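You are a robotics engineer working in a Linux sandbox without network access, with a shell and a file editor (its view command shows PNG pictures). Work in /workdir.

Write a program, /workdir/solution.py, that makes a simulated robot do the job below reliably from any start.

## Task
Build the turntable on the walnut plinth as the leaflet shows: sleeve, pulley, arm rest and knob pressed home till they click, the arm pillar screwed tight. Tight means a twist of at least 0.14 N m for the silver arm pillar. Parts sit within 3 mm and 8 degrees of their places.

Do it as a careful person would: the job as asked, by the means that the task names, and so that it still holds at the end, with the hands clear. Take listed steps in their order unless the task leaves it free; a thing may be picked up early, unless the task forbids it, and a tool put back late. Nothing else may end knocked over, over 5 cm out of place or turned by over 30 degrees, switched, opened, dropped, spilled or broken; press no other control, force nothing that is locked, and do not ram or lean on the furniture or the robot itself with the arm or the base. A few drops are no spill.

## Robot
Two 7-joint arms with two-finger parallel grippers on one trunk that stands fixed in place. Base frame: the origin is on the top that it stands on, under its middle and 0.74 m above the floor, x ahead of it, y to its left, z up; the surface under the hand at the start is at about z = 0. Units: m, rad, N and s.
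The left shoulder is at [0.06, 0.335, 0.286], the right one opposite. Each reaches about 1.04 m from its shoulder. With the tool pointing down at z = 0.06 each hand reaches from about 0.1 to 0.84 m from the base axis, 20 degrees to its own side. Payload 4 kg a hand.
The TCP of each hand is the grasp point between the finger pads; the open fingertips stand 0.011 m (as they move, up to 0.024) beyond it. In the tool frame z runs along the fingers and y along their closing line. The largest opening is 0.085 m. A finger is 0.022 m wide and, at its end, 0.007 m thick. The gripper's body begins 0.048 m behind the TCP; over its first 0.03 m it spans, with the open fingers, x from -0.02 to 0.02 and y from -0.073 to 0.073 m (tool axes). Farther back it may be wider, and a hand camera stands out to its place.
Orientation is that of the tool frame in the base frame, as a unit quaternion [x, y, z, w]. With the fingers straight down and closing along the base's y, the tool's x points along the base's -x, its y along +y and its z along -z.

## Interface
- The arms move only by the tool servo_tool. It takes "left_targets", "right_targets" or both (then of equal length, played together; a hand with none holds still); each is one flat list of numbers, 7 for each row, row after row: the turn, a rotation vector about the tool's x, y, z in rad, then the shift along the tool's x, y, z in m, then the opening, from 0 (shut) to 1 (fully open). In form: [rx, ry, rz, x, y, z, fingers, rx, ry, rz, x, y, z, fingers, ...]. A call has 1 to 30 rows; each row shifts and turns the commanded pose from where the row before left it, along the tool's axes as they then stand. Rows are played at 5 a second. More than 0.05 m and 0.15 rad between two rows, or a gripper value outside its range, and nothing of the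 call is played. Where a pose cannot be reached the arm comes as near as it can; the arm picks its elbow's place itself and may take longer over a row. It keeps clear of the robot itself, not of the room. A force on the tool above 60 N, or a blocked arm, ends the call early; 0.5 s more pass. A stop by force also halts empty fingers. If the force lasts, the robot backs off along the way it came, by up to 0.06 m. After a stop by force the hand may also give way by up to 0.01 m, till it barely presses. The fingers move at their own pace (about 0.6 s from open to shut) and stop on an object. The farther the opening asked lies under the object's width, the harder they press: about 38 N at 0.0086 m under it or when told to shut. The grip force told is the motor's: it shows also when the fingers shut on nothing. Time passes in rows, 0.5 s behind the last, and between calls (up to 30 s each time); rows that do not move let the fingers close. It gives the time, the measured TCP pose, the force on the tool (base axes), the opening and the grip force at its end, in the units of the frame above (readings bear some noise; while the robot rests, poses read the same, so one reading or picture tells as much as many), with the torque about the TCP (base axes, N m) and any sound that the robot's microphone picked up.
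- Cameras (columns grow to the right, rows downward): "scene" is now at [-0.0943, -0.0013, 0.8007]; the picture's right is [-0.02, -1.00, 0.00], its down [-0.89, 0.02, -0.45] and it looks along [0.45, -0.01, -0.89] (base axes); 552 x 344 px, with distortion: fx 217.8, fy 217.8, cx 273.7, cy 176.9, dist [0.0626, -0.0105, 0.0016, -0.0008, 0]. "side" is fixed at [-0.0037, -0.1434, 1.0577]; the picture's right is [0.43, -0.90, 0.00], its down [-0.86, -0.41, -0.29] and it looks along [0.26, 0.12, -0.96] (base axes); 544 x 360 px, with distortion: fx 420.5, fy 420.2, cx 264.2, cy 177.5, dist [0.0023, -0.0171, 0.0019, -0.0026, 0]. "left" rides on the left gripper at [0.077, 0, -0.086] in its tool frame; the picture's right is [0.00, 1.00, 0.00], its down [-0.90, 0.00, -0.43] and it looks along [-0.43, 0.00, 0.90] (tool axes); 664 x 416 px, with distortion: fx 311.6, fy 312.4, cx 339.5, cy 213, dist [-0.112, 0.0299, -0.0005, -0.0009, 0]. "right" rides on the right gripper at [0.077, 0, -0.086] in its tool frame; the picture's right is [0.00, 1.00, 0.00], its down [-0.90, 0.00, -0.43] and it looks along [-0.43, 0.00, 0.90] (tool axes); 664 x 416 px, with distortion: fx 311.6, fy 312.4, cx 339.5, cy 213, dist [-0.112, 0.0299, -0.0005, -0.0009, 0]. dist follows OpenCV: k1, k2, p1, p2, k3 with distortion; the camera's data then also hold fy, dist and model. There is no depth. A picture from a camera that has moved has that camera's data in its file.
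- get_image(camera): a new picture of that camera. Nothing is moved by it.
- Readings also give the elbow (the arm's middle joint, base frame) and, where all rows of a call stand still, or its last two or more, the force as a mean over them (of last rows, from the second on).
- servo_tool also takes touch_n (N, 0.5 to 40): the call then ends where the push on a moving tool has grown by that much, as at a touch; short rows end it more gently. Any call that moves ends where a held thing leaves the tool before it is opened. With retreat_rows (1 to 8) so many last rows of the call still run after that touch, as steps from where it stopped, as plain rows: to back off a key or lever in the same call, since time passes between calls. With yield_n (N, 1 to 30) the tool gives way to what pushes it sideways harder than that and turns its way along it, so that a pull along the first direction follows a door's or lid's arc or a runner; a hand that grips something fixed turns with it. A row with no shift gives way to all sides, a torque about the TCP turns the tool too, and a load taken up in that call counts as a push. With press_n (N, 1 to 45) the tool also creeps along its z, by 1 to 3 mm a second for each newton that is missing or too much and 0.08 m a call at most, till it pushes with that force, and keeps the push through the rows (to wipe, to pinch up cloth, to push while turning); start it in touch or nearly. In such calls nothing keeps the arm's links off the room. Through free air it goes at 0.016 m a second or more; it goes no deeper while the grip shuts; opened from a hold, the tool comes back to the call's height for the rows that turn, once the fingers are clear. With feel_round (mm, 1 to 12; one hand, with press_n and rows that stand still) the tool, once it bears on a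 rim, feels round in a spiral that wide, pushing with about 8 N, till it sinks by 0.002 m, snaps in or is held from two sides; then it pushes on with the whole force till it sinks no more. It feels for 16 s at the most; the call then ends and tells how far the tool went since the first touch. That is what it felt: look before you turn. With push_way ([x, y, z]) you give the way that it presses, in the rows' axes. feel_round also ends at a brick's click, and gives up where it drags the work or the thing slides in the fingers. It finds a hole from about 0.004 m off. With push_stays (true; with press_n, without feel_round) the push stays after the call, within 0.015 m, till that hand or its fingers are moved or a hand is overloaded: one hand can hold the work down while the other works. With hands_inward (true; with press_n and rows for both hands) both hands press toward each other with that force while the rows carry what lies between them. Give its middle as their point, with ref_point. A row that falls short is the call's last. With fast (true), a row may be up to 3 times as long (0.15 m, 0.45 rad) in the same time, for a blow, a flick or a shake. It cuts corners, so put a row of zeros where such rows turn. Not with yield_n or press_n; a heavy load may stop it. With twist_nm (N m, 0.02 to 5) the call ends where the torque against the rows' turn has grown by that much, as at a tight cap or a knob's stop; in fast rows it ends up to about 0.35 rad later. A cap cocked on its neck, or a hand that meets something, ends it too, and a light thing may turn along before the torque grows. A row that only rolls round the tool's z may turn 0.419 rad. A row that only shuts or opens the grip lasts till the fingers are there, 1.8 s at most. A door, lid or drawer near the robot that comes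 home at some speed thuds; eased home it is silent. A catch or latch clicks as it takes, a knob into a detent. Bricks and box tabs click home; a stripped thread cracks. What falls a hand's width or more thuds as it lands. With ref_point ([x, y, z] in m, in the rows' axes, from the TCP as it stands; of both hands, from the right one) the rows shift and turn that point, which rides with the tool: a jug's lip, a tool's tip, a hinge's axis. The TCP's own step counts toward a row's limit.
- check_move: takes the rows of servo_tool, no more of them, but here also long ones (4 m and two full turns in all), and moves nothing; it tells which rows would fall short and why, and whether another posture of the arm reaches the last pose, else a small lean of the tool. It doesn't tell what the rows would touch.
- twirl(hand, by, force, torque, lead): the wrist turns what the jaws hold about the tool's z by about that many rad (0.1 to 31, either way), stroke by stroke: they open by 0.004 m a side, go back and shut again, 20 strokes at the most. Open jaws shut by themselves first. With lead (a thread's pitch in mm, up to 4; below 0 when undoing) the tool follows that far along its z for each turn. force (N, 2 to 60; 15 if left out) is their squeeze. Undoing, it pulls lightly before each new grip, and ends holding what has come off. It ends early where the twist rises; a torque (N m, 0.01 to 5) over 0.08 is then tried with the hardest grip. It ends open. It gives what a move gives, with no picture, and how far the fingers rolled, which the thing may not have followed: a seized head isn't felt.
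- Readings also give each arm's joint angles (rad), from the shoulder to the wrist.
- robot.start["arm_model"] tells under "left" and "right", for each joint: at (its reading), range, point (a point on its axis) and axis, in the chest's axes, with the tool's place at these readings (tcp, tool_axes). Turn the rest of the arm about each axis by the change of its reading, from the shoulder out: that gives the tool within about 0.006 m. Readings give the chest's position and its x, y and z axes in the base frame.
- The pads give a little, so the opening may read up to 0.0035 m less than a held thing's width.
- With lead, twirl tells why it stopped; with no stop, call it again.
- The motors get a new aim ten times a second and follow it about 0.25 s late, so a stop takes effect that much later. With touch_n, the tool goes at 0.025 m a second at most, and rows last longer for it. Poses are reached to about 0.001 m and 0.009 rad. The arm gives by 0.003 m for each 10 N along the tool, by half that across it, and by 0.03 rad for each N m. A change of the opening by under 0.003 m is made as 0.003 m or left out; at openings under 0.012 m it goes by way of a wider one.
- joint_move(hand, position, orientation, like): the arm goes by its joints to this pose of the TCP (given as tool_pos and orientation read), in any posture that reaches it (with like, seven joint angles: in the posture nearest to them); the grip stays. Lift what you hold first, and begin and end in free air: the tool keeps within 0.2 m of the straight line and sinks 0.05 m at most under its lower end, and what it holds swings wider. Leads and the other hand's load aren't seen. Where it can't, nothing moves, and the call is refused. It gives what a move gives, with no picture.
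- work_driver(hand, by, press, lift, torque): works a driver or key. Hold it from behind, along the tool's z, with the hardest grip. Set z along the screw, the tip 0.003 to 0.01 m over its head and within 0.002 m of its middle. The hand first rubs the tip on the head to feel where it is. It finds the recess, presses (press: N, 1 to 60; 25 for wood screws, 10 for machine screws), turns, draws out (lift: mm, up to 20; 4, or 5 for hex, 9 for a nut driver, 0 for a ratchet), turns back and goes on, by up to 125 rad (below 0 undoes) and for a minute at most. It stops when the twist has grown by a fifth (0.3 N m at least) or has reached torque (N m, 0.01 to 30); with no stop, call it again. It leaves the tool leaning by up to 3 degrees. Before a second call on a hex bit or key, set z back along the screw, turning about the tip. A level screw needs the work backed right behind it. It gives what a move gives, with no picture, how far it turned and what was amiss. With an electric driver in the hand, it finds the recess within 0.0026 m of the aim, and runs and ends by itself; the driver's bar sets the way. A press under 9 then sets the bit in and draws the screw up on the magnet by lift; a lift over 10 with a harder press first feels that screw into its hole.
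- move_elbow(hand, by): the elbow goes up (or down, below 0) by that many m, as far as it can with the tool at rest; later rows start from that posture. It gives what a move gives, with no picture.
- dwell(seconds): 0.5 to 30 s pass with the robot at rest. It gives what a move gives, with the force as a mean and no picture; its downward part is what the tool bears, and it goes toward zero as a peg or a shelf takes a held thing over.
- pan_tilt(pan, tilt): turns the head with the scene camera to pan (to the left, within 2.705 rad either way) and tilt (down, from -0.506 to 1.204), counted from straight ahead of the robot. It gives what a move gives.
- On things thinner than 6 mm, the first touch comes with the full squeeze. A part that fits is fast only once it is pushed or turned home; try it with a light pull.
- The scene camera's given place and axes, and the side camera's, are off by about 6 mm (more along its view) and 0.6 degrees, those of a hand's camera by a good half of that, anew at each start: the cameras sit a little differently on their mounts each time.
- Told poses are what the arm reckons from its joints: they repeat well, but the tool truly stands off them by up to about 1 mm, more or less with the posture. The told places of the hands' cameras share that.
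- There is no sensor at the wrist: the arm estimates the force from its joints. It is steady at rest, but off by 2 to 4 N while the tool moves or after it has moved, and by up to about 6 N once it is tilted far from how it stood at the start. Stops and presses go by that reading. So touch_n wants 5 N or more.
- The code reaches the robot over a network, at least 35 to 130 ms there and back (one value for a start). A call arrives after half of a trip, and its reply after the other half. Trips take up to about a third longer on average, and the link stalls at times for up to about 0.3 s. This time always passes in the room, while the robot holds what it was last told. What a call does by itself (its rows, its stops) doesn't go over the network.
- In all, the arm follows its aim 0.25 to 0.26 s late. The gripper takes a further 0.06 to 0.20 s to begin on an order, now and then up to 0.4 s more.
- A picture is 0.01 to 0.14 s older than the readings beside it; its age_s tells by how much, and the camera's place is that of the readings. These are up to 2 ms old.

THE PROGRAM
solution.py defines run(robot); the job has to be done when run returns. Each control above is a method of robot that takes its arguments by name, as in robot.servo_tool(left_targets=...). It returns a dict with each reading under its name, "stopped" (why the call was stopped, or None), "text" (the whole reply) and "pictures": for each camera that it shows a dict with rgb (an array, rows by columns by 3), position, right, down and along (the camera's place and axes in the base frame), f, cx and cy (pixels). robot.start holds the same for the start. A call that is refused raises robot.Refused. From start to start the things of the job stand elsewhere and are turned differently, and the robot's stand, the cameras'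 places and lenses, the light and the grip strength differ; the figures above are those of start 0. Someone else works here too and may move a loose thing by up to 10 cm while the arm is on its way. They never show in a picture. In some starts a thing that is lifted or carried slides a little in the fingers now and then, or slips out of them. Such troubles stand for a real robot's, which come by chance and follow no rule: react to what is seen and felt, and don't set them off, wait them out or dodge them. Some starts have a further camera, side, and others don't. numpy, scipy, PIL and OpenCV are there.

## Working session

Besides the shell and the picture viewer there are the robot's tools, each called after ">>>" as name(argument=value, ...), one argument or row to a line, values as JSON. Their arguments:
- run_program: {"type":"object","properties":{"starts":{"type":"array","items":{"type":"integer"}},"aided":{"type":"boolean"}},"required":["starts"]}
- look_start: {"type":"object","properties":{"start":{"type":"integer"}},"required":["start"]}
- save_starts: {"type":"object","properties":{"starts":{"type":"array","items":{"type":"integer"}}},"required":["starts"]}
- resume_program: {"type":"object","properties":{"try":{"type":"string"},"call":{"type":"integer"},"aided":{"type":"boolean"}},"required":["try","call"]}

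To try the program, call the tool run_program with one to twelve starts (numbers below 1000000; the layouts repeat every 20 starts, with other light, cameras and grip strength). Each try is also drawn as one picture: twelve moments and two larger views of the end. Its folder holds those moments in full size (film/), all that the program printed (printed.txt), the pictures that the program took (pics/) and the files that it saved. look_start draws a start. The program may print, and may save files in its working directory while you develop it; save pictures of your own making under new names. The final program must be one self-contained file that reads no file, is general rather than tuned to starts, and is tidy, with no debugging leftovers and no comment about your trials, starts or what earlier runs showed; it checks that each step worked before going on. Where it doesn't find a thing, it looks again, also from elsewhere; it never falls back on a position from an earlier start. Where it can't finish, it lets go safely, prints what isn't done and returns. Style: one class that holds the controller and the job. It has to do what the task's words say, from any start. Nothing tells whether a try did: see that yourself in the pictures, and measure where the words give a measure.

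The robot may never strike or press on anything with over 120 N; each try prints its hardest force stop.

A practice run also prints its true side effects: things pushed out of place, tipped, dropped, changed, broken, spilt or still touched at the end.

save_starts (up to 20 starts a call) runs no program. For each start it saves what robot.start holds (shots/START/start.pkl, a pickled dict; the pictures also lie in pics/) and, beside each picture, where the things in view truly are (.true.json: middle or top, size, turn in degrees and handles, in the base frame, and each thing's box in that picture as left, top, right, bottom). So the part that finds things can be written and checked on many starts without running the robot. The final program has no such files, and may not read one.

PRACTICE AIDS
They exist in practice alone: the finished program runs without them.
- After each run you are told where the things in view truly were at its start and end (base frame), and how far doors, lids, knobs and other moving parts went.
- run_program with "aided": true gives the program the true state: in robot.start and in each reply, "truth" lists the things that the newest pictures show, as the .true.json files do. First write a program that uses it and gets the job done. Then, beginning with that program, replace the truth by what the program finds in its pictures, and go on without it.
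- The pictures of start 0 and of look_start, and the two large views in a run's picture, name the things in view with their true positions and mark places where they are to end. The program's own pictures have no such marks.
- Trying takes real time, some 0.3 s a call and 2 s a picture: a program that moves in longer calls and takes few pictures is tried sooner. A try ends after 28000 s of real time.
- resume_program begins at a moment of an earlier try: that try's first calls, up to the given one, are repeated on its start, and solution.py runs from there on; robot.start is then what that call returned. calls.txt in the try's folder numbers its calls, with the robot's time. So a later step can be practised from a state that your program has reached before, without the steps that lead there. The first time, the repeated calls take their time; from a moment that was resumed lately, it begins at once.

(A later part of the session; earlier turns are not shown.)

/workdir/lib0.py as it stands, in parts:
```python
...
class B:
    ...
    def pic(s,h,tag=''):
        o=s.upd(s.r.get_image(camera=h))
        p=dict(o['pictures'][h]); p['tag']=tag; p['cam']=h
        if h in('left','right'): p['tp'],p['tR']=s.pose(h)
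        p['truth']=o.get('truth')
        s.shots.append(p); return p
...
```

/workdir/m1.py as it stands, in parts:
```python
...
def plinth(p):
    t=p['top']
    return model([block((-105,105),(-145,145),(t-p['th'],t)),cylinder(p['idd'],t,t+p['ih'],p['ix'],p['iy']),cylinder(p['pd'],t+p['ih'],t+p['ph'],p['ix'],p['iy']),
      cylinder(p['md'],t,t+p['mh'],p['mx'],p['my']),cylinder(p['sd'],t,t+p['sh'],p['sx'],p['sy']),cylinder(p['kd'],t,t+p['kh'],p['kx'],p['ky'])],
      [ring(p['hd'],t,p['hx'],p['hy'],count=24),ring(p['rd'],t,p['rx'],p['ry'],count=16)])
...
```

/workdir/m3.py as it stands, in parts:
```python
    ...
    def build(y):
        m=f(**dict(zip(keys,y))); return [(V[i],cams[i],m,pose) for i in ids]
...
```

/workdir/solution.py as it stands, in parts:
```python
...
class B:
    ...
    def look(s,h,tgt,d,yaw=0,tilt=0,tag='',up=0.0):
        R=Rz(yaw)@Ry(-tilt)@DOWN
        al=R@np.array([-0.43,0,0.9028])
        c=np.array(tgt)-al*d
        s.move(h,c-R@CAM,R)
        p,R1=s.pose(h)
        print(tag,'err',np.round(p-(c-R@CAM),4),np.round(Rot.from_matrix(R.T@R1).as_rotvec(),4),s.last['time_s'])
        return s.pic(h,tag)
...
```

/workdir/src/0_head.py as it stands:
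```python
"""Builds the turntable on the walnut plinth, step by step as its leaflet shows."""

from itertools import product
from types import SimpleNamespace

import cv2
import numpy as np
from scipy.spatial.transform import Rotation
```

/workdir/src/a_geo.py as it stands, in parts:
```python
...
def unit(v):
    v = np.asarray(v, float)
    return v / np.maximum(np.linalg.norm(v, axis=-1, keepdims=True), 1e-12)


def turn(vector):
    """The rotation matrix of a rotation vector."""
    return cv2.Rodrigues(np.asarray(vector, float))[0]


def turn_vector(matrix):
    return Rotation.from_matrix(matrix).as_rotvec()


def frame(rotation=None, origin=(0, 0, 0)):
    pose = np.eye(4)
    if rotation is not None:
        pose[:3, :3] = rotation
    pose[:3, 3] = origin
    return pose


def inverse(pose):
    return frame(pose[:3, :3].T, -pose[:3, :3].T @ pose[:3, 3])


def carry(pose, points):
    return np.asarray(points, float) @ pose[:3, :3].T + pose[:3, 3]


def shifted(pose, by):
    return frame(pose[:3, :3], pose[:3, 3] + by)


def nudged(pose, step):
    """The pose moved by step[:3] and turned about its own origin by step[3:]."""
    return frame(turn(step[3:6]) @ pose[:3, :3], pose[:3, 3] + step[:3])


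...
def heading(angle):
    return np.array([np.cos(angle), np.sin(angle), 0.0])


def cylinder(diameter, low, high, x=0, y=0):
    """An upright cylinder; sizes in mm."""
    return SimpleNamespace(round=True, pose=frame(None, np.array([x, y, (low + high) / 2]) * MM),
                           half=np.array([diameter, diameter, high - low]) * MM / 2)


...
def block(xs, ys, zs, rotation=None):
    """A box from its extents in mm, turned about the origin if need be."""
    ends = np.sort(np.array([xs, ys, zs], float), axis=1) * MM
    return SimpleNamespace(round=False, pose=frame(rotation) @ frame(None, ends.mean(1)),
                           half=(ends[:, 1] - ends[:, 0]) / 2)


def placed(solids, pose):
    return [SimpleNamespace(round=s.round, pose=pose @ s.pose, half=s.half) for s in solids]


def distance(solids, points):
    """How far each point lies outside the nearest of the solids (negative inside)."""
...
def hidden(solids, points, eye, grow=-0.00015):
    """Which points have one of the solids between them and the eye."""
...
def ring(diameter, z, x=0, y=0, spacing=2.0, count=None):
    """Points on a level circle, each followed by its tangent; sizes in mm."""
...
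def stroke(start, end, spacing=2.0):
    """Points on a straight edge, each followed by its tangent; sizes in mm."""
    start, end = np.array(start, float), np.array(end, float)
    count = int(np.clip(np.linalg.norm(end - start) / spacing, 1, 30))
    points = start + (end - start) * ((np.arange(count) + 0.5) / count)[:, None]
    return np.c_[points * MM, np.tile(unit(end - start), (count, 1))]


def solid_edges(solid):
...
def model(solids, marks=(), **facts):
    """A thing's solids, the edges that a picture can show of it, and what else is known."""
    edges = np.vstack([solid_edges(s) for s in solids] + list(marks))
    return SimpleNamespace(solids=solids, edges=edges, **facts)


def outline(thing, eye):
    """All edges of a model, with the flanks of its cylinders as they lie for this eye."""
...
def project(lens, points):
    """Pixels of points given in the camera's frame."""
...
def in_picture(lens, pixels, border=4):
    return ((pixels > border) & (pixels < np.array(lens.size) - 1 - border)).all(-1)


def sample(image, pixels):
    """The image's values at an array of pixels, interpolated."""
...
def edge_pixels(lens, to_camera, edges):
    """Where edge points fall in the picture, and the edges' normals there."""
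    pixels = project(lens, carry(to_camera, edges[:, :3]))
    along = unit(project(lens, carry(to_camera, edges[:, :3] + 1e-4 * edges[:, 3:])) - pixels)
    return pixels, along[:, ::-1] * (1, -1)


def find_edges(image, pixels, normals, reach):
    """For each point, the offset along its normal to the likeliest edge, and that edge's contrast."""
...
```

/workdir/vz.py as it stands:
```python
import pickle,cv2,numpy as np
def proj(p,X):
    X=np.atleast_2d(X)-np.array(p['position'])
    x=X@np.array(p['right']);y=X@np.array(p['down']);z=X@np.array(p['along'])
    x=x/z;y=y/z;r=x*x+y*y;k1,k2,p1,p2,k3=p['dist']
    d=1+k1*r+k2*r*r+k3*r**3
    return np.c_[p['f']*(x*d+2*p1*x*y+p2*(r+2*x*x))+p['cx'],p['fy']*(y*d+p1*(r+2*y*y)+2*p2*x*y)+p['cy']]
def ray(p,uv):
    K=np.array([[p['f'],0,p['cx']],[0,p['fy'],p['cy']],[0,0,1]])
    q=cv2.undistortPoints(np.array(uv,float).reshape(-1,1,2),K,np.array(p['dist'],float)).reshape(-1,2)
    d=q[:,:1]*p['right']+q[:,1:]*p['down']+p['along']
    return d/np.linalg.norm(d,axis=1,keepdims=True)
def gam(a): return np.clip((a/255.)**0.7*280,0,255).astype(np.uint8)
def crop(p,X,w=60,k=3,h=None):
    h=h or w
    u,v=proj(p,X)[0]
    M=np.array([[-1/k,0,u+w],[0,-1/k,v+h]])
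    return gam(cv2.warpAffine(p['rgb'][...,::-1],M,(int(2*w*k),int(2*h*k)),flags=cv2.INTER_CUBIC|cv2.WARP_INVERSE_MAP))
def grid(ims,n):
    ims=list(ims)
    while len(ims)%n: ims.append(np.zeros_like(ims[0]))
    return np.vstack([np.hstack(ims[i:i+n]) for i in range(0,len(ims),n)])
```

```bash
cd /workdir
python3 -c "
from vz import *
import json,glob
np.set_printoptions(precision=3,suppress=True,linewidth=200)
for s in range(20):
    T={}
    for f in glob.glob(f'shots/{s}/pics/*.true.json'):
        for t in json.load(open(f))['things']: T[t['name']]=t
    c=np.array(T['walnut plinth']['centre'])
    print(s,[(n[:6],(np.array(t['centre'])-c)[:2].round(3).tolist(),t.get('top_z')) for n,t in T.items() if 'corners' in t],[n for n in T if not any(k in n for k in 'plinth idler counter adapter weight hub platter tonearm sleeve pulley rest knob pillar leaflet board shirt shorts'.split())])
d=pickle.load(open('shots/0/start.pkl','rb'))
out=[]
for cam in('scene','side'):
    p=d['pictures'][cam]
    g=np.mgrid[1.0:-0.3:-0.0025,1.0:-1.0:-0.0025]; X=np.stack([g[0],g[1],0*g[0]],-1)
    im=gam(cv2.remap(p['rgb'][...,::-1],proj(p,X.reshape(-1,3)).reshape(*X.shape[:2],2).astype(np.float32),None,1))
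    im[::40,::4]=(0,0,255); im[::4,::40]=(0,0,255); im[400,::2]=(0,255,0); im[::2,400]=(0,255,0); out.append(im)
cv2.imwrite('v/a.png',np.hstack([out[0],out[1][:,200:700]]))
"
```

```text
0 [('yellow', [0.037, -0.53], 0.127)] []
1 [] ['ten millimeter bolt', 'ball bearing']
2 [('yellow', [0.037, -0.53], 0.127)] []
3 [('yellow', [0.037, -0.53], 0.127)] []
4 [('yellow', [0.037, -0.53], 0.127)] []
5 [('yellow', [0.037, -0.53], 0.127)] []
6 [('yellow', [0.037, -0.53], 0.127)] []
7 [('yellow', [0.028, -0.536], 0.127)] []
8 [('yellow', [0.037, -0.53], 0.127)] []
9 [('yellow', [0.037, -0.53], 0.127)] []
10 [('yellow', [0.037, -0.53], 0.127)] []
11 [('yellow', [0.037, -0.53], 0.127)] []
12 [('yellow', [0.037, -0.53], 0.127)] []
13 [('yellow', [0.037, -0.53], 0.127)] []
14 [('yellow', [0.037, -0.53], 0.127)] []
15 [('yellow', [0.037, -0.53], 0.127)] []
16 [('yellow', [0.037, -0.53], 0.127)] []
17 [('yellow', [0.037, -0.53], 0.127)] []
18 [('yellow', [0.037, -0.53], 0.127)] []
19 [('yellow', [0.037, -0.53], 0.127)] []
```

View /workdir/v/a.png

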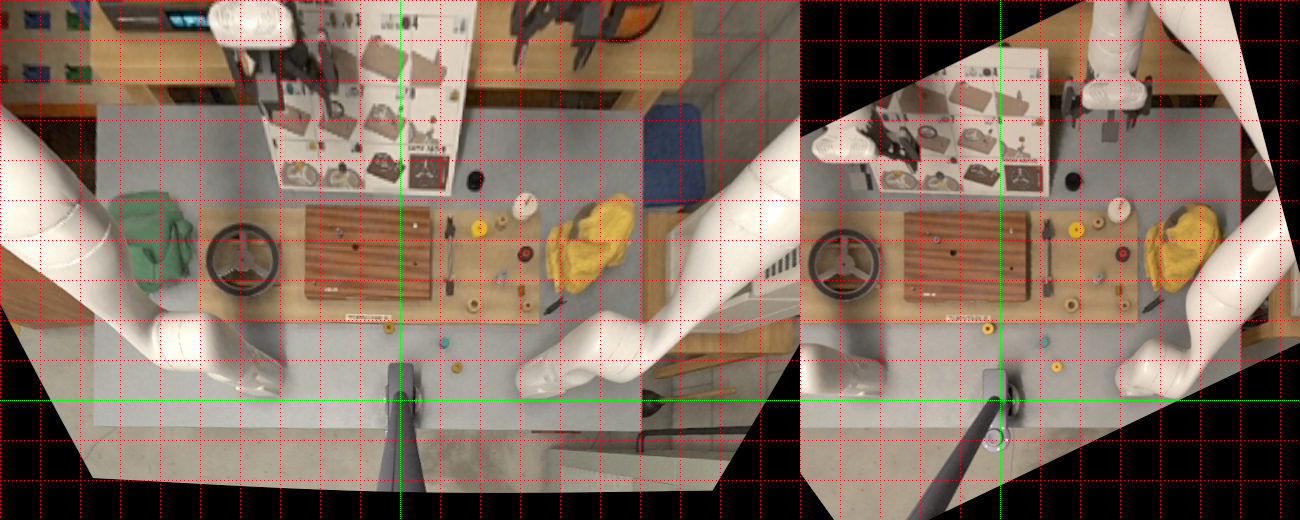

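```bash
cd /workdir
cat > src/b_models.py <<'EOF'

# ---------------------------------------------------------------- the kit (mm)

BOARD_TOP, PLINTH_TOP = 9, 51
# Places on the plinth, from the middle of its footprint: x away from the robot, y to the left.
BEARING, IDLER_STUD, MOTOR = (8, 27), (35, 63), (50.9, 84.2)
REST_HOLE, ARM_STUD, KNOB_SHAFT = (-30, -112), (58, -112), (-80, 120)

DECK = model([block((-105, 105), (-145, 145), (25, PLINTH_TOP))],
             [ring(16.2, PLINTH_TOP, *BEARING), ring(8.2, PLINTH_TOP, *REST_HOLE)])
PLINTH = model(DECK.solids + [cylinder(13.8, 51, 62, *IDLER_STUD), cylinder(5.2, 62, 75, *IDLER_STUD),
                              cylinder(4.3, 51, 63, *MOTOR), cylinder(7, 51, 63, *ARM_STUD),
                              cylinder(5.9, 51, 64, *KNOB_SHAFT)],
               [ring(16.2, PLINTH_TOP, *BEARING), ring(8.2, PLINTH_TOP, *REST_HOLE)])
# The project board with its collars, the tonearm's cradle and the platter's battens, about the plinth.
BOARD = model([block((-152, 128), (-420, 420), (0, BOARD_TOP)),
               cylinder(32, 9, 26, -110.5, -255), cylinder(26, 9, 33, 88, -320), cylinder(24, 9, 24, -110, -385),
               cylinder(20, 9, 21, 58, -195), block((-52, -42), (-207, -183), (9, 32)),
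               block((-67, -57), (215, 385), (9, 17)), block((33, 43), (215, 385), (9, 17))])
LEAFLET_LEAN = np.arctan2(193, 265)
LEAFLET = model([block((0, 2), (-210, 210), (0, 326), turn(LEAFLET_LEAN * EY))])
LEAFLET_STAND = [block((120, 200), (-210, 210), (0, 170))]
# What stands round the table, about the plinth.
SURROUNDINGS = [block((430, 900), (-900, 900), (0, 450)), block((-200, 450), (-1100, -770), (0, 600)),
                block((-200, 450), (800, 1100), (0, 600))]
TABLE = block((-420, 390), (-685, 685), (-40, 0))


def turned_part(sections, marks=(), extra=(), **facts):
    """A part made of coaxial cylinders (diameter, low, high), with z up as it is to be fitted."""
    return model([cylinder(*s) for s in sections] + list(extra), marks, sections=sections,
                 height=max(s[2] for s in sections) * MM, **facts)


def platter_model():
    spokes = [turn(k * 2 * np.pi / 3 * EZ) for k in range(3)]
    rim = [block((68, 89.5), (-11.5, 11.5), (0, 9), turn(k * np.pi / 12 * EZ)) for k in range(24)]
    edges = [ring(d, 9.3, count=72) for d in (179.8, 174.2, 144.6, 136)] + [ring(7.2, 9), ring(52, 9)]
    edges += [stroke(r @ (27, y, 9), r @ (66, y, 9)) for r in spokes for y in (-8, 8)]
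    solids = [cylinder(52, 0, 9)] + [block((24, 70), (-8, 8), (0, 9), r) for r in spokes] + rim
    return SimpleNamespace(solids=solids, edges=np.vstack(edges))


# grips: the sections that the jaws may take; tilts: how the part comes to rest on a flat top (degrees)
PARTS = {
    "pulley": turned_part([(15.6, 0, 21)], [ring(5.3, 0), ring(5.3, 21)], grips=[0], tilts=(0, 90)),
    "sleeve": turned_part([(15.2, 0, 16), (27.2, 16, 27)], [ring(9.6, 27)], grips=[1], tilts=(0, 70, 180)),
    "hub": turned_part([(8, 0, 22), (52, 22, 40), (6.8, 40, 73.5)], grips=[1], tilts=(0, 44, 124)),
    "idler": turned_part([(35, 0, 12)], [ring(d, z) for d in (6, 16) for z in (0, 12)],
                         grips=[0], tilts=(0, 90)),
    "pillar": turned_part([(25.7, 0, 13), (20, 13, 34.5), (5.7, 34.5, 47.5)], grips=[1], tilts=(0, 98)),
    "knob": turned_part([(23, 0, 18)], [ring(6.5, 0)], grips=[0], tilts=(0, 90, 180)),
    "rest": turned_part([(7.6, 0, 11.6), (15.5, 11.6, 51)],
                        extra=[block((s * 5, s * 9), (-4, 4), (51, 62)) for s in (-1, 1)],
                        grips=[1], tilts=(90,)),
    "counterweight": turned_part([(25.4, 0, 12)], [ring(5.8, 0), ring(5.8, 12)], grips=[0], tilts=(0, 90)),
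    "adapter": turned_part([(37.7, 0, 10)], [ring(7, 0), ring(7, 10)], grips=[0], tilts=(0, 90)),
    "weight": turned_part([(41.5, 0, 15.6), (21.6, 15.6, 28)], [ring(7.5, 0)], grips=[0, 1],
                          tilts=(0, 90, 130, 180)),
    "platter": platter_model(),
    "tonearm": model([cylinder(23.6, 0, 19), rod(7, (-11, 0, 12), (-120, 0, 12)),
                      block((-152, -120), (-8.7, 8.7), (11, 15.3)), block((-149.5, -130), (-7, 7), (1.3, 11)),
                      block((11, 40), (-6.6, 6.6), (3, 7)), cylinder(5.6, 7, 23.5, 29.2)]),
}

# ---------------------------------------------------------------- the robot

HANDS = ("right", "left")
OPEN = 0.085
CAMERA_AXIS = unit([-0.43, 0, 0.9028])
CAMERA_MOUNT = frame(np.c_[EY, np.cross(CAMERA_AXIS, EY), CAMERA_AXIS], (0.077, 0, -0.086))
MAST = [cylinder(105, 0, 60), block((-40, 80), (-28, 28), (0, 150)), rod(56, (0, 0, 100), (-110, 0, 800))]


def tool_turn(azimuth, lean=0.0):
    """Fingers down; the camera looks toward the azimuth, and leaning brings it down."""
    return turn(azimuth * EZ) @ turn(-lean * EY) @ np.diag([-1.0, 1.0, -1.0])


def fingertip(opening):
    """How far the fingertips stand beyond the TCP."""
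    return np.sqrt(0.0575 ** 2 - (opening / 2 - 0.0055) ** 2) - 0.033


def finger_solids(opening):
    """The fingers as they hide things from the hand's camera, in the tool's frame."""
    gap, tip = opening / 2 / MM, fingertip(opening) / MM
    return [block((-w, w), (s * (gap + a), s * (gap + b)), (tip - c, tip - d)) for s in (-1, 1)
            for w, a, b, c, d in ((12, -0.3, 9, 38, -1), (13, 6, 15, 40, 5), (21, -8, 36, 90, 38))]


def hand_spheres(opening):
    """Spheres (x, y, z, radius) in the tool's frame that stand for the gripper and its camera."""
    gap, tip = opening / 2 / MM, fingertip(opening) / MM
    outer = (63 + 0.24 * gap - 9, -65 - 0.65 * gap)
    knuckle = (gap + 19, tip - 48)
    balls = []
    for s in (-1, 1):
        balls += [(x, s * (gap + y), tip, 0) for x in np.linspace(-11, 11, 7) for y in (0, 7.5)]
        balls += [(x, s * (gap + y), tip - z, 0) for x in (-11, 11) for y in (0, 7.5) for z in (4, 8, 13, 19, 26, 34)]
        balls += [(x, s * (gap + 8), tip - z, 5) for x in (-4, 4) for z in (11, 20, 29)]
        balls += [(x, s * (gap + 8), tip - 44, 8) for x in (-8, 8)]
        balls += [(x, s * (knuckle[0] + (outer[0] - knuckle[0]) * k), knuckle[1] + (outer[1] - knuckle[1]) * k, 12)
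                  for x in (-8, 8) for k in (0, 0.33, 0.67, 1)]
        balls += [(0, s * 18, -72, 24), (60, s * 26, -152, 26)]
    balls += [(0, 0, -105, 42), (0, 0, -135, 42), (0, 0, -170, 42), (0, 0, -215, 44), (0, 0, -262, 48),
              (0, 0, -310, 56), (-38, 0, -99, 21), (-38, 0, -112, 21), (83, 0, -101, 21), (55, 0, -115, 13)]
    return np.array(balls, float) * MM


def body_spheres(thing):
    """Points on a thing's edges, as spheres without size."""
    points = np.vstack([solid_edges(s)[::3, :3] for s in thing.solids])
    return np.c_[points, np.zeros(len(points))][::1 + len(points) // 150]


def clearance(solids, points, radii, most=0.03):
    """For each set of spheres, the gap to the nearest solid, counted up to `most`."""
    gaps = np.full(points.shape[:2], most)
    reach = (radii + most)[None, :, None]
    low, high = (points - reach).min((0, 1)), (points + reach).max((0, 1))
    for solid in solids:
        middle, extent = solid.pose[:3, 3], np.abs(solid.pose[:3, :3]) @ solid.half
        if (middle + extent < low).any() or (middle - extent > high).any():
            continue
        rows, columns = np.nonzero((np.abs(points - middle) < extent + reach).all(-1))
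        found = distance([solid], points[rows, columns]) - radii[columns]
        gaps[rows, columns] = np.minimum(gaps[rows, columns], found)
    return gaps


def carry_all(poses, points):
    return points @ poses[:, :3, :3].transpose(0, 2, 1) + poses[:, None, :3, 3]


def between(start, end, share):
    spin = turn_vector(start[:3, :3].T @ end[:3, :3])
    return frame(start[:3, :3] @ turn(spin * share), start[:3, 3] + (end[:3, 3] - start[:3, 3]) * share)


def apart(one, two):
    """The distance and the angle between two poses."""
    return np.linalg.norm(one[:3, 3] - two[:3, 3]), np.linalg.norm(turn_vector(one[:3, :3].T @ two[:3, :3]))


class Setback(Exception):
    """Something did not go as planned; the step is begun again from a fresh look."""
EOF
cat > src/c_move.py <<'EOF'


class TurntableBuilder:
    """Drives both arms and does the job."""

    def __init__(self, robot):
        self.robot = robot
        self.state = dict(robot.start)
        self.arms = {hand: self.arm_facts(robot.start["arm_model"][hand]) for hand in HANDS}
        self.aim = {hand: self.pose(hand) for hand in HANDS}
        self.jaws = {hand: OPEN for hand in HANDS}
        self.load = {hand: None for hand in HANDS}
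        self.mount = {hand: CAMERA_MOUNT for hand in HANDS}
        self.calibrated = set()
        self.plinth = self.board = self.leaflet = None
        self.clutter = []
        self.where = {}
        self.fitted = []
        self.sounds = ""

    # ------------------------------------------------------------ readings and plain moves

    def call(self, control, **arguments):
        reply = getattr(self.robot, control)(**arguments)
        self.state.update(reply)
        self.sounds += " ".join(line for line in reply["text"].lower().splitlines() if "click" in line)
        return reply

    def pose(self, hand):
        return frame(Rotation.from_quat(self.state[hand + "_orientation"]).as_matrix(),
                     self.state[hand + "_tool_pos"])

    def joints(self, hand):
        return np.array(self.state[hand + "_joint angles"])

    def opening(self, hand):
        return float(self.state[hand + "_grip_width"])

    def rows(self, hand, poses, step=np.inf, spin=np.inf):
        """The servo's rows that lead from the present aim through the poses."""
        rows, last = [], self.aim[hand]
        for pose in poses:
            length, angle = apart(last, pose)
            count = int(max(1, np.ceil(length / step), np.ceil(angle / spin)))
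            stops = [between(last, pose, k / count) for k in range(count + 1)]
            for one, two in zip(stops, stops[1:]):
                move = inverse(one) @ two
                rows.append([*turn_vector(move[:3, :3]), *move[:3, 3], self.jaws[hand] / OPEN])
            last = pose
        return np.array(rows)

    def glide(self, hand, poses, step=0.045, spin=0.14, **options):
        """Move through the poses; tells why the move was cut short, if it was."""
        rows = self.rows(hand, poses, step, spin)
        for chunk in np.array_split(rows, int(np.ceil(len(rows) / 30))):
            reply = self.call("servo_tool", **{hand + "_targets": chunk.ravel().tolist()}, **options)
            if reply["stopped"]:
                self.aim[hand] = self.pose(hand)
                return reply["stopped"]
        length, angle = apart(self.pose(hand), poses[-1])
        self.aim[hand] = poses[-1] if length < 0.006 and angle < 0.05 and "press_n" not in options else self.pose(hand)
        return None

    def go(self, hand, poses, **options):
        """Move through free air, and make sure of having arrived."""
        stopped = self.glide(hand, poses, **options)
        length, angle = apart(self.pose(hand), poses[-1])
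        if stopped or length > 0.006 or angle > 0.05:
            raise Setback(f"the {hand} hand did not get there ({stopped or 'out of reach'})")

    def set_jaws(self, hand, opening):
        self.jaws[hand] = float(np.clip(opening, 0, OPEN))
        self.glide(hand, [self.aim[hand]] * 2)

    # ------------------------------------------------------------ kinematics

    def arm_facts(self, told):
        arm = SimpleNamespace(at=np.array(told["at"]), limit=np.array(told["range"]),
                              point=np.array(told["point"]) + self.state["chest position"], axis=unit(told["axis"]),
                              tool=frame(Rotation.from_matrix(np.array(told["tool_axes"]).T).as_matrix(),
                                         np.array(told["tcp"]) + self.state["chest position"]))
        points, axes, tool = (a[0] for a in self.forward(arm, np.zeros((1, 7))))
        arm.sign = np.sign(axes[:, 1] + axes[:, 2])
        arm.shoulder = np.r_[points[0, :2], points[1, 2]]
        arm.upper, arm.fore = points[3, 2] - points[1, 2], points[5, 2] - points[3, 2]
        arm.offset, arm.hand = points[6, 1] - points[0, 1], tool[2, 3] - points[5, 2]
        arm.upright = tool[:3, :3]
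        return arm

    @staticmethod
    def forward(arm, postures):
        """The joints' places and axes and the tool's pose for an array of postures."""
        moved = np.tile(np.eye(4), (len(postures), 1, 1))
        points, axes = [], []
        for j in range(7):
            points.append(moved[:, :3, :3] @ arm.point[j] + moved[:, :3, 3])
            axes.append(moved[:, :3, :3] @ arm.axis[j])
            step = np.tile(np.eye(4), (len(postures), 1, 1))
            step[:, :3, :3] = Rotation.from_rotvec((postures[:, j, None] - arm.at[j]) * arm.axis[j]).as_matrix()
            step[:, :3, 3] = arm.point[j] - step[:, :3, :3] @ arm.point[j]
            moved = moved @ step
        return np.stack(points, 1), np.stack(axes, 1), moved @ arm.tool

    def postures(self, hand, poses):
        """Elbow-up joint angles for the poses, and how far they keep from the joints' ends."""
        arm = self.arms[hand]
        wrist = poses[:, :3, 3] - arm.hand * poses[:, :3, 2] - arm.shoulder
        radius = np.sqrt(np.maximum(wrist[:, 0] ** 2 + wrist[:, 1] ** 2 - arm.offset ** 2, 1e-6))
        azimuth = np.arctan2(wrist[:, 1], wrist[:, 0]) - np.arctan2(arm.offset, radius)
        span = radius ** 2 + wrist[:, 2] ** 2
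        elbow = np.arccos(np.clip((span - arm.upper ** 2 - arm.fore ** 2) / (2 * arm.upper * arm.fore), -1, 1))
        shoulder = (np.arctan2(radius, wrist[:, 2])
                    - np.arctan2(arm.fore * np.sin(elbow), arm.upper + arm.fore * np.cos(elbow)))
        forearm = Rotation.from_euler("ZY", np.c_[azimuth, shoulder + elbow]).as_matrix()
        rest = forearm.transpose(0, 2, 1) @ poses[:, :3, :3] @ arm.upright.T
        angles = arm.sign * np.c_[azimuth, shoulder, 0 * azimuth, elbow, np.arctan2(rest[:, 1, 2], rest[:, 0, 2]),
                                  np.arccos(np.clip(rest[:, 2, 2], -1, 1)), np.arctan2(rest[:, 2, 1], -rest[:, 2, 0])]
        room = np.minimum(angles - arm.limit[:, 0], arm.limit[:, 1] - angles)
        # Keep off the stretched elbow, the straight wrist and the wrist's turn, which wanders with the elbow.
        room = np.c_[room[:, :4], room[:, 4] - 0.8, room[:, 5], 0.4 * room[:, 6], elbow - 0.3, abs(angles[:, 5]) - 0.25]
        return angles, room.min(1)

    def arm_spheres(self, hand, postures):
        """Spheres along the upper arm and the forearm, with their radii."""
        points = self.forward(self.arms[hand], postures)[0]
        links = [(1, 3, k) for k in (0.25, 0.5, 0.75, 1)] + [(3, 5, k) for k in (0.2, 0.4, 0.6, 0.8)]
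        return (np.stack([points[:, a] + k * (points[:, b] - points[:, a]) for a, b, k in links], 1),
                np.array([0.055, 0.05, 0.055, 0.07, 0.055, 0.05, 0.05, 0.055]))

    def column(self, hand):
        x, y = self.arms[hand].shoulder[:2] / MM
        return [cylinder(98, 0, 220, x, y), cylinder(130, 220, 340, x, y)]

    def arm_solids(self, hand):
        """The arm as it now stands, for the other arm to keep clear of."""
        points = self.forward(self.arms[hand], self.joints(hand)[None])[0][0] / MM
        tool = self.pose(hand)
        return ([rod(120, points[1], points[3]), rod(115, points[3], points[5]),
                 rod(130, points[3] - 60 * EZ, points[3] + 60 * EZ)]
                + placed([cylinder(100, -360, -130), block((-55, 100), (-76, 76), (-175, 25))], tool))

    @staticmethod
    def other(hand):
        return HANDS[hand == HANDS[0]]

    # ------------------------------------------------------------ keeping clear

    def obstacles(self, without=()):
        """The solids on and round the table, less the named parts."""
        solids = [block((-2000, 2000), (-2000, 2000), (-100, 0))] + self.clutter
        solids += placed(PLINTH.solids + [block((-100, 100), (-140, 140), (0, 25))], self.plinth)
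        solids += placed(BOARD.solids + SURROUNDINGS, self.board)
        solids += placed(LEAFLET.solids + LEAFLET_STAND, self.leaflet)
        for name, pose in self.where.items():
            if name not in without:
                solids += placed(PARTS[name].solids, pose)
        return solids

    def room_for(self, hand, poses, spheres, solids, other_arm=True):
        """For each pose: the gaps of the spheres to the solids, the gap to the robot, the joints' room."""
        angles, room = self.postures(hand, poses)
        points = carry_all(poses, spheres[:, :3])
        links, radii = self.arm_spheres(hand, angles)
        robot = MAST + self.column(self.other(hand)) + (self.arm_solids(self.other(hand)) if other_arm else [])
        gap = np.minimum(clearance(robot + self.column(hand), points, spheres[:, 3], 0.05).min(1),
                         clearance(robot + solids, links, radii, 0.05).min(1))
        return clearance(solids, points, spheres[:, 3]), gap, room

    def moving_spheres(self, hand):
        spheres = hand_spheres(self.opening(hand) if self.load[hand] else self.jaws[hand])
        if self.load[hand]:
            held = body_spheres(PARTS[self.load[hand].name])
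            spheres = np.vstack([spheres, np.c_[carry(self.load[hand].pose, held[:, :3]), held[:, 3]]])
        return spheres

    def sweep(self, hand, start, end):
        """Poses along the even turn of all joints from one pose to the other."""
        arm = self.arms[hand]
        ends = self.postures(hand, np.array([start, end]))[0]
        if apart(start, self.aim[hand])[1] < 0.1:
            ends[0, 6] += 2 * np.pi * np.round((self.joints(hand)[6] - ends[0, 6]) / (2 * np.pi))
        fine = self.forward(arm, np.linspace(*ends, 60))[2]
        effort = np.cumsum([0] + [max(length / 0.04, angle / 0.13) for length, angle in map(apart, fine, fine[1:])])
        count = int(np.ceil(effort[-1] + 1e-6))
        shares = np.interp(np.linspace(0, effort[-1], count + 1), effort, np.linspace(0, 1, 60)) if count > 1 else (0, 1)
        poses = self.forward(arm, ends[0] + np.outer(shares, ends[1] - ends[0]))[2]
        first, last = inverse(poses[0]) @ start, inverse(poses[-1]) @ end
        return [pose @ between(first, last, share) for pose, share in zip(poses, shares)]

    def route(self, hand, goal):
        """The lowest clear way to the goal: straight up, across, straight down."""
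        start = self.aim[hand]
        spheres, solids = self.moving_spheres(hand), self.obstacles()
        axis = self.arms[hand].shoulder
        for height, draw_in in [(h, 0) for h in (0, 0.09, 0.12, 0.16, 0.2, 0.26, 0.33)] + [(0.2, 1), (0.33, 1)]:
            ends = [shifted(pose, EZ * max(0, height - pose[2, 3])) for pose in (start, goal)]
            path = self.sweep(hand, *ends)
            if draw_in:
                for k, pose in enumerate(path):
                    out = (pose[:3, 3] - self.arms[hand].hand * pose[:3, 2] - axis) * (1, 1, 0)
                    share = min(1, 3 * min(k, len(path) - 1 - k) / len(path))
                    path[k] = shifted(pose, -share * unit(out) * max(0, np.linalg.norm(out) - 0.27))
            gaps, gap, _ = self.room_for(hand, np.array([start, goal] + path), spheres, solids)
            gaps = gaps.min(1)
            if gaps[2:].min() > min(0.02, gaps[:2].max() - 0.002) and gap[2:].min() > min(0.02, gap[:2].min() - 0.002):
                path = [pose for pose in path if apart(pose, start)[0] + apart(pose, start)[1] > 1e-5] + [goal]
                return path[:-1] if len(path) > 1 and sum(apart(path[-2], goal)) < 1e-5 else path
        return None

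    def shortfall(self, hand, poses):
        """What the robot has against this way, or None."""
        kept = sorted(set(np.linspace(0, len(poses) - 1, min(len(poses), 24)).astype(int)) | {max(0, len(poses) - 2)})
        try:
            reply = self.robot.check_move(**{hand + "_targets": self.rows(hand, [poses[k] for k in kept]).ravel().tolist()})
        except self.robot.Refused:
            return None
        return reply["text"] if "would fall short" in reply["text"] else None

    def travel(self, hand, goal, onward=()):
        """Go to the goal if it, and the poses after it, can be reached; tells whether the hand went."""
        path = self.route(hand, goal)
        if path is None or self.shortfall(hand, path + list(onward)):
            return False
        self.go(hand, path)
        return True

    def park(self, hand):
        """Fold the arm away to its own side."""
        arm, side = self.arms[hand], 1 if hand == "left" else -1
        for azimuth, height in ((1.7, 0.2), (2.0, 0.2), (1.3, 0.25), (0.9, 0.3), (0.4, 0.3)):
            goal = frame(tool_turn(side * azimuth + np.pi), arm.shoulder * (1, 1, 0) + 0.27 * heading(side * azimuth)
                         + height * EZ)
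            if sum(apart(self.aim[hand], goal)) < 0.02 or self.travel(hand, goal):
                return
EOF
cat > src/z_run.py <<'EOF'


def run(robot):
    TurntableBuilder(robot).build()
EOF
cat > build.sh <<'EOF'
#!/bin/bash
# usage: build.sh [devfile]   (no arg = final)
cd /workdir
cat src/0_head.py src/[a-y]_*.py > /tmp/core.py
if [ -z "$1" ]; then cat /tmp/core.py src/z_run.py > solution.py; else cat /tmp/core.py dev/base.py dev/$1.py > solution.py; fi
cp /tmp/core.py core.py
python3 -m py_compile solution.py
EOF
chmod +x build.sh; mkdir -p dev; ./build.sh; python3 -c "
from core import *
import pickle
np.set_printoptions(precision=4,suppress=True,linewidth=200)
b=TurntableBuilder(SimpleNamespace(start=pickle.load(open('shots/3/start.pkl','rb'))))
for h in HANDS:
    a=b.arms[h]; print(a.sign,a.shoulder,a.upper,a.fore,a.offset,a.hand)
    P=np.array([frame(tool_turn(z,l),a.shoulder*[1,1,0]+[0.3,0.1,0.1]) for z,l in((1,0),(2,0.5),(3,-.5),(-2,-.9))])
    q,room=b.postures(h,P); F=b.forward(a,q)[2]; print(q,room,[np.round(apart(x,y),4) for x,y in zip(P,F)])
"

```

```text
[ 1.  1. -1.  1. -1.  1. -1.] [ 0.06   -0.33    0.2858] 0.42077307179007156 0.31437585714279437 0.001320268185897533 0.3095000780253614
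[[ 0.3176  0.3711 -0.      2.223   0.0001  0.5473 -2.4591]
 [-0.0999  0.5333  0.      2.1126 -0.5812  0.8541 -0.5755]
 [ 0.6618  0.3462 -0.      2.6282  2.0568  0.4007 -2.8297]
 [-0.5497  0.7139  0.      2.5643 -1.5595  0.8909 -2.9668]] [ 0.2381  0.4181 -0.0975 -0.0336] [array([0.0001, 0.0003]), array([0.0003, 0.0002]), array([0.0005, 0.0003]), array([0.0005, 0.0002])]
[-1.  1.  1.  1.  1.  1.  1.] [0.06   0.33   0.2858] 0.4207811514361861 0.314374088680491 -0.0013392660130028822 0.3095001152310006
[[-0.326   0.3711  0.      2.2231  0.0001  0.5473  2.4677]
 [ 0.0926  0.5333 -0.      2.1127  0.5851  0.8523  0.5798]
 [-0.6754  0.3463  0.      2.6282 -2.0408  0.4028  2.8273]
 [ 0.5383  0.7139 -0.      2.5643  1.571   0.8924  2.967 ]] [ 0.2347  0.4181 -0.0975 -0.0336] [array([0.0001, 0.0003]), array([0.0002, 0.0001]), array([0.0006, 0.0002]), array([0.0004, 0.0001])]
```

```bash
cd /workdir; cat > src/d_see.py <<'EOF'

    # ------------------------------------------------------------ looking

    @staticmethod
    def lens_of(picture):
        return SimpleNamespace(fx=picture["f"], fy=picture.get("fy", picture["f"]), cx=picture["cx"], cy=picture["cy"],
                               dist=np.array(picture.get("dist", np.zeros(5))), size=picture["rgb"].shape[1::-1])

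    def look(self, hand):
        picture = self.call("get_image", camera=hand)["pictures"][hand]
        return SimpleNamespace(hand=hand, tool=self.pose(hand), opening=self.opening(hand), lens=self.lens_of(picture),
                               image=cv2.GaussianBlur(picture["rgb"].astype(np.float32), (0, 0), 0.7))

    def camera(self, view):
        return view.tool @ self.mount[view.hand]

    def seen_edges(self, view, camera, thing, pose, screens=()):
        """The edges of a thing that show in a view, in the thing's frame."""
        eye = carry(inverse(pose), camera[:3, 3])
        edges = outline(thing, eye)
        local = carry(inverse(camera) @ pose, edges[:, :3])
        edges = edges[(local[:, 2] > 0.04) & in_picture(view.lens, project(view.lens, local))]
        edges = edges[~hidden(thing.solids, edges[:, :3], eye)]
        screens = placed(finger_solids(view.opening), view.tool) + list(screens)
        return edges[~hidden(screens, carry(pose, edges[:, :3]), camera[:3, 3])]

    def fit_edges(self, arrange, count, reaches, screens=()):
        """Fit `count` unknowns, each in units of its uncertainty, to the edges in the pictures.

        arrange(x) lists (view, camera pose, thing, thing's pose); the result is x and the share of edges found."""
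        x, found = np.zeros(count), 0.0
        for reach in reaches:
            probes = [arrange(x + 0.01 * step) for step in np.eye(count)]
            slopes, offsets, contrasts = [], [], []
            for k, (view, camera, thing, pose) in enumerate(arrange(x)):
                edges = self.seen_edges(view, camera, thing, pose, screens)
                if len(edges) < 5:
                    continue
                pixels, normals = edge_pixels(view.lens, inverse(camera) @ pose, edges)
                moved = [project(view.lens, carry(inverse(p[k][1]) @ p[k][3], edges[:, :3])) for p in probes]
                slopes.append(((np.array(moved) - pixels) * normals).sum(-1).T / 0.01)
                offset, contrast = find_edges(view.image, pixels, normals, reach)
                offsets.append(offset)
                contrasts.append(contrast)
            if not slopes:
                return x, 0.0
            slope, offset, contrast = np.vstack(slopes), np.concatenate(offsets), np.concatenate(contrasts)
            step = np.zeros(count)
            for tolerance in (1.0, 0.4, 0.25, 0.25, 0.25):
                miss = offset - slope @ step
                weight = contrast ** 2 / (contrast ** 2 + 64) / (1 + (miss / (tolerance * reach)) ** 2)
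                step = np.linalg.solve(slope.T @ (slope * weight[:, None]) + np.eye(count),
                                       slope.T @ (weight * offset) - x)
            x = x + step
            found = float(np.mean((np.abs(offset - slope @ step) < 0.8) & (contrast > 4)))
        return x, found

    def refine(self, thing, pose, views, spread, reaches, screens=()):
        """Fit a thing's pose; spread gives the uncertainty of its six freedoms (or a matrix of them)."""
        spread = np.diag(spread) if np.ndim(spread) == 1 else spread
        spread = spread[:, np.abs(spread).sum(0) > 0]
        x, found = self.fit_edges(lambda x: [(v, self.camera(v), thing, nudged(pose, spread @ x)) for v in views],
                                  spread.shape[1], reaches, screens)
        return nudged(pose, spread @ x), found

    def vantages(self, hand, target, distances, leans=(-0.3, 0, 0.25), pitches=(-0.25, 0)):
        """Clear poses from which the hand's camera has the target in sight, with the effort to get there."""
        poses = []
        for azimuth, lean, far, pitch in product(np.arange(24) * np.pi / 12, leans, distances, pitches):
            camera = frame(tool_turn(azimuth, lean)) @ self.mount[hand]
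            eye = target - far * camera[:3, :3] @ (0, np.sin(pitch), np.cos(pitch))
            poses.append(frame(tool_turn(azimuth, lean), eye - camera[:3, 3]))
        poses, effort = self.reachable(hand, np.array(poses))
        screens = self.tall_things(hand)
        clear = np.array([not hidden(screens, target + 0.02 * np.array([EX, -EX, EY, -EY]) + 0.012 * EZ,
                                     (pose @ self.mount[hand])[:3, 3]).any() for pose in poses], bool)
        return poses[clear], effort[clear]

    def tall_things(self, hand):
        return (MAST + self.column(hand) + self.column(self.other(hand)) + self.arm_solids(self.other(hand))
                + placed(LEAFLET.solids, self.leaflet) + self.clutter)

    def reachable(self, hand, poses):
        gaps, gap, room = self.room_for(hand, poses, self.moving_spheres(hand), self.obstacles())
        poses = poses[(gaps.min(1) > 0.02) & (gap > 0.025) & (room > 0.1)]
        return poses, self.effort(hand, poses)

    def effort(self, hand, poses):
        """The largest turn of a joint on the way to each pose."""
        if not len(poses):
            return np.zeros(0)
        angles = self.postures(hand, np.concatenate([self.aim[hand][None], poses]))[0]
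        angles[0, 6] = self.joints(hand)[6]
        return np.abs((angles[1:] - angles[0]) * (1.5, 1.5, 1, 1.5, 1, 1, 1)).max(1)

    def look_from(self, hand, poses, costs):
        """A picture from the cheapest of the poses that the arm gets to, or None."""
        for k in np.argsort(costs)[:6]:
            if self.travel(hand, poses[k]):
                return self.look(hand)
        return None

    # ------------------------------------------------------------ the plinth and the cameras

    def glimpse_plinth(self, picture):
        """The plinth's rough pose and how well it stands out: the red-brown oblong in a picture from afar."""
        cell = 0.004
        grid = np.stack(np.meshgrid(np.arange(-0.1, 0.9, cell), np.arange(-0.9, 0.9, cell), PLINTH_TOP * MM,
                                    indexing="ij"), -1)[:, :, 0]
        camera = frame(np.c_[picture["right"], picture["down"], picture["along"]], picture["position"])
        lens = self.lens_of(picture)
        pixels = project(lens, carry(inverse(camera), grid))
        rgb = sample(picture["rgb"].astype(np.float32), pixels) + 8
        red = np.log(rgb[..., 0] / rgb[..., 1])
        red = np.clip(red - np.median(red), 0.1, 0.5) * in_picture(lens, pixels, 0)
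        along, across = np.abs(np.mgrid[-50:51, -50:51] * cell)
        best = (-np.inf, None)
        for yaw in np.radians(np.arange(-40, 41, 2)):
            spin = cv2.getRotationMatrix2D((50, 50), np.degrees(yaw), 1)
            inside, border = (cv2.warpAffine(((along < 0.105 + m) & (across < 0.145 + m)).astype(np.float32), spin,
                                             (101, 101)) for m in (0, 0.02))
            border -= inside
            score = cv2.filter2D(red.astype(np.float32), -1, inside / inside.sum() - border / border.sum())
            at = np.unravel_index(score.argmax(), score.shape)
            if score[at] > best[0]:
                best = (score[at], frame(turn(yaw * EZ), grid[at] * (1, 1, 0)))
        return best

    def find_plinth(self):
        score, pose = self.glimpse_plinth(self.robot.start["pictures"]["scene"])
        for pan in (0, -0.6, 0.6):
            if score > 0.12:
                break
            self.call("pan_tilt", pan=pan, tilt=1.0)
            score, pose = self.glimpse_plinth(self.call("get_image", camera="scene")["pictures"]["scene"])
        if score <= 0.12:
            raise Setback("the plinth is not to be seen")
        self.plinth = self.board = pose
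        self.leaflet = pose @ frame(None, (0.14, 0, 0))

    def calibrate(self, hand):
        """Find how the hand's camera sits on its mount, from views of the plinth from several sides."""
        toward = unit((self.arms[hand].shoulder - self.plinth[:3, 3]) * (1, 1, 0))
        target = carry(self.plinth, (-0.01, 0, PLINTH_TOP * MM)) + 0.04 * toward
        views = []
        for far, lean in ((0.3, -0.2), (0.22, 0), (0.3, 0), (0.22, -0.3)):
            poses, effort = self.vantages(hand, target, (far, far + 0.05), (lean, lean - 0.15, lean + 0.15), (-0.15,))
            likeness = sum(np.exp(3 * (poses[:, :3, 0] @ v.tool[:3, 0] - 1)) for v in views)
            view = self.look_from(hand, poses, 0.15 * effort + likeness)
            views += [view] if view else []
        for thing, reaches in ((DECK, (16, 16, 12, 12, 8, 8, 5, 4)), (PLINTH, (3, 2, 2, 2))):
            known = bool(self.calibrated)
            mount, plinth = self.mount[hand], self.plinth
            spread = np.array([0.003] * 3 + [0.007] * 3 + [0.002 if known else 0.01] * 2 + [0, 0, 0, 0.03])

            def moved(x):
                return mount @ nudged(np.eye(4), (x * spread)[:6]), nudged(plinth, (x * spread)[6:])

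            x, found = self.fit_edges(lambda x: [(v, v.tool @ moved(x)[0], thing, moved(x)[1]) for v in views], 12, reaches)
            self.mount[hand], self.plinth = moved(x)
        if len(views) < 2 or found < 0.45:
            self.mount[hand] = CAMERA_MOUNT
            raise Setback(f"the {hand} camera does not make out the plinth")
        self.calibrated.add(hand)
        return views

    def find_leaflet(self, views):
        """Place the leaflet by its white border."""
        rim = np.vstack([stroke((0, -210, 0), (0, 210, 0), 14)] + [stroke((0, y, 0), (0, y, 200), 14) for y in (-210, 210)])
        inward = np.where(rim[:, 2:3] > 0, -np.sign(rim[:, 1:2]) * EY, EZ)
        sheet = turn(LEAFLET_LEAN * EY)
        poses = np.array([self.board @ frame(turn(yaw * EZ), (x, y, 0)) for x, y, yaw in product(
            np.arange(0.125, 0.215, 0.003), np.arange(-0.06, 0.061, 0.003), np.radians(np.arange(-8, 8.1, 0.8)))])
        score = np.zeros(len(poses))
        for view in views:
            bright = np.log(view.image.min(-1) + 10)
            inside, outside = (project(view.lens, carry_all(inverse(self.camera(view)) @ poses,
                                                            (rim[:, :3] + side * 0.003 * inward) @ sheet.T))
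                               for side in (1, -1))
            contrast = np.clip(sample(bright, inside) - sample(bright, outside), -0.3, 0.3)
            score += (contrast * in_picture(view.lens, inside)).sum(1)
        self.leaflet = poses[score.argmax()]

    # ------------------------------------------------------------ looking over the table

    def patch(self, xs, ys, spacing=0.03):
        """Points on the table, by their extents about the board."""
        return carry(self.board, [(x, y, 0.01) for x in np.arange(xs[0], xs[1] + 1e-6, spacing)
                                  for y in np.arange(ys[0], ys[1] + 1e-6, spacing)])

    def in_sight(self, hand, lens, tool, points):
        """Which of the points a picture from this pose shows well."""
        camera = tool @ self.mount[hand]
        local = carry(inverse(camera), points)
        ray = camera[:3, 3] - points
        good = (in_picture(lens, project(lens, local), 25) & (local[:, 2] > 0)
                & (np.linalg.norm(ray, axis=1) < 0.45) & (unit(ray)[:, 2] > 0.68))
        screens = self.tall_things(hand) + placed(DECK.solids, self.plinth) + placed(finger_solids(OPEN), tool)
        good[good] = ~hidden(screens, points[good], camera[:3, 3], 0.004)
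        return good

    def survey(self, hand, points, views=(), most=9):
        """Pictures that, with those at hand, show each of the points twice."""
        lens = self.lens_of(self.robot.start["pictures"][hand])
        self.set_jaws(hand, OPEN)
        spots = {tuple(np.round(p[:2] / 0.09) * 0.09) for p in points}
        poses = np.array([frame(tool_turn(azimuth, lean), (x, y, height)) for (x, y), azimuth, (lean, height) in
                          product(spots, np.arange(8) * np.pi / 4 + 0.3, ((-0.3, 0.21), (0, 0.24)))])
        poses, _ = self.reachable(hand, poses)
        if not len(poses):
            return []
        shows = np.array([self.in_sight(hand, lens, pose, points) for pose in poses])
        wanted = np.full(len(points), 2.0) - sum(self.in_sight(v.hand, v.lens, v.tool, points) for v in views)
        chosen = []
        while len(chosen) < most:
            gain = shows @ np.maximum(wanted, 0) ** 2
            for pose in chosen:
                gain[np.linalg.norm((poses @ self.mount[hand] - pose @ self.mount[hand])[:, :3, 3], axis=1) < 0.08] = 0
            if gain.max() < 6:
                break
            chosen.append(poses[gain.argmax()])
            wanted = wanted - shows[gain.argmax()]
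        taken = []
        while chosen:
            pose = chosen.pop(int(self.effort(hand, np.array(chosen)).argmin()))
            if self.travel(hand, pose):
                taken.append(self.look(hand))
        return taken
EOF
cat > dev/base.py <<'EOF'


import pickle, time, traceback
np.set_printoptions(precision=2, suppress=True, linewidth=200)
FULL = dict(pulley='brass motor pulley', sleeve='brass bearing sleeve', hub='cream drive hub', idler='rubber idler wheel', pillar='silver arm pillar', knob='teal speed knob', rest='black arm rest', counterweight='brass counterweight', adapter='yellow singles adapter', weight='black record weight', platter='spoked platter', tonearm='tonearm', plinth='walnut plinth', leaflet='turntable leaflet')
class Dev(TurntableBuilder):
    def __init__(self, robot):
        self.shots = []; self.truth = {}; self.n = 0; self.tag = ''; self.t0 = time.time()
        super().__init__(robot)
        self.note(robot.start)
    def note(self, reply):
        for t in reply.get('truth') or []:
            for k, n in FULL.items():
                if n == t['name']: self.truth[k] = t
    def call(self, control, **a):
        r = super().call(control, **a); self.n += 1; self.note(r); self.reply = r
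        return r
    def shortfall(self, hand, poses):
        r = super().shortfall(hand, poses); self.n += 1
        if r: self.log('short', r[:170])
        return r
    def look(self, hand):
        v = super().look(hand)
        self.shots.append(dict(hand=hand, tool=v.tool, opening=v.opening, lens=v.lens, rgb=self.reply['pictures'][hand]['rgb'], tag=self.tag, n=self.n, truth=dict(self.truth), q=self.joints(hand)))
        v.id = len(self.shots) - 1
        return v
    def log(self, *a):
        print(f"[{self.n} {self.state['time_s']:.0f}s v{len(self.shots)}]", *a, file=self.__dict__.setdefault('lf', None) or self.__dict__.__setitem__('lf', open('log.txt', 'w')) or self.lf, flush=True)
    KEEP = 'mount calibrated plinth board leaflet clutter where fitted'.split()
    def save(self):
        pickle.dump(dict(shots=self.shots, truth=self.truth, start={k: v for k, v in self.robot.start.items() if k != 'pictures'}, **{k: getattr(self, k) for k in self.KEEP}), open('dump.pkl', 'wb'))
def run(robot):
    b = Dev(robot)
    try: main(b)
    except Exception: b.log(traceback.format_exc()); print('CRASH', traceback.format_exc()[-500:])
    b.log('real', round(time.time() - b.t0)); b.save()
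EOF
cat > dev/survey.py <<'EOF'
def main(b):
    b.find_plinth(); b.log(b.plinth[:2,3]*1e3)
    b.park('left'); b.log('parked',b.joints('left'))
    b.tag='cal'; V=b.calibrate('right'); b.board=b.plinth; b.log('cal',len(V),(b.plinth[:2,3]-b.truth['plinth']['centre'][:2])*1e3,np.degrees(turn_vector(b.plinth[:3,:3])),(b.mount['right']-CAMERA_MOUNT)[:3,3]*1e3)
    b.find_leaflet(V); b.log('leaflet',(carry(b.leaflet,(0.0965,0,0))[:2]-b.truth['leaflet']['centre'][:2])*1e3,np.degrees(turn_vector(b.leaflet[:3,:3]))[2]-90-b.truth['leaflet']['yaw'])
    b.tag='survey'; W=b.survey('right',b.patch((-0.36,0.36),(-0.54,0.12)),V); b.log('survey',len(W))
    for s in b.shots: b.log(s['q'],b.postures('right',s['tool'][None])[0][0])
EOF
./build.sh survey; python3 -c "
from core import *
import pickle,json
for s in range(20):
    st=pickle.load(open(f'shots/{s}/start.pkl','rb'))
    b=TurntableBuilder(SimpleNamespace(start=st))
    sc,p=b.glimpse_plinth(st['pictures']['scene'])
    t=json.load(open(f'shots/{s}/pics/000_scene.true.json'))['things'][0]
    print(s,round(sc,2),((p[:2,3]-t['centre'][:2])*1e3).round(),np.degrees(turn_vector(p[:3,:3]))[2].round(),end=' | ')
"

```

```text
0 0.24 [-7. -4.] 0.0 | 1 0.25 [-1.  4.] 0.0 | 2 0.26 [-7.  2.] 0.0 | 3 0.26 [  9. -12.] 0.0 | 4 0.25 [-3.  2.] 0.0 | 5 0.25 [-3. -2.] 0.0 | 6 0.25 [-3.  2.] 0.0 | 7 0.25 [-20.   0.] 2.0 | 8 0.23 [9. 0.] 0.0 | 9 0.26 [-11.  -4.] 0.0 | 10 0.24 [-3. 16.] 0.0 | 11 0.26 [ -5. -12.] 0.0 | 12 0.26 [-15.   2.] 0.0 | 13 0.25 [-3.  2.] 0.0 | 14 0.25 [-3.  2.] 0.0 | 15 0.26 [-11.  10.] 0.0 | 16 0.26 [1. 2.] 0.0 | 17 0.26 [  1. -10.] 0.0 | 18 0.25 [ 1. 10.] 0.0 | 19 0.25 [ 1. 10.] 0.0 | 
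```

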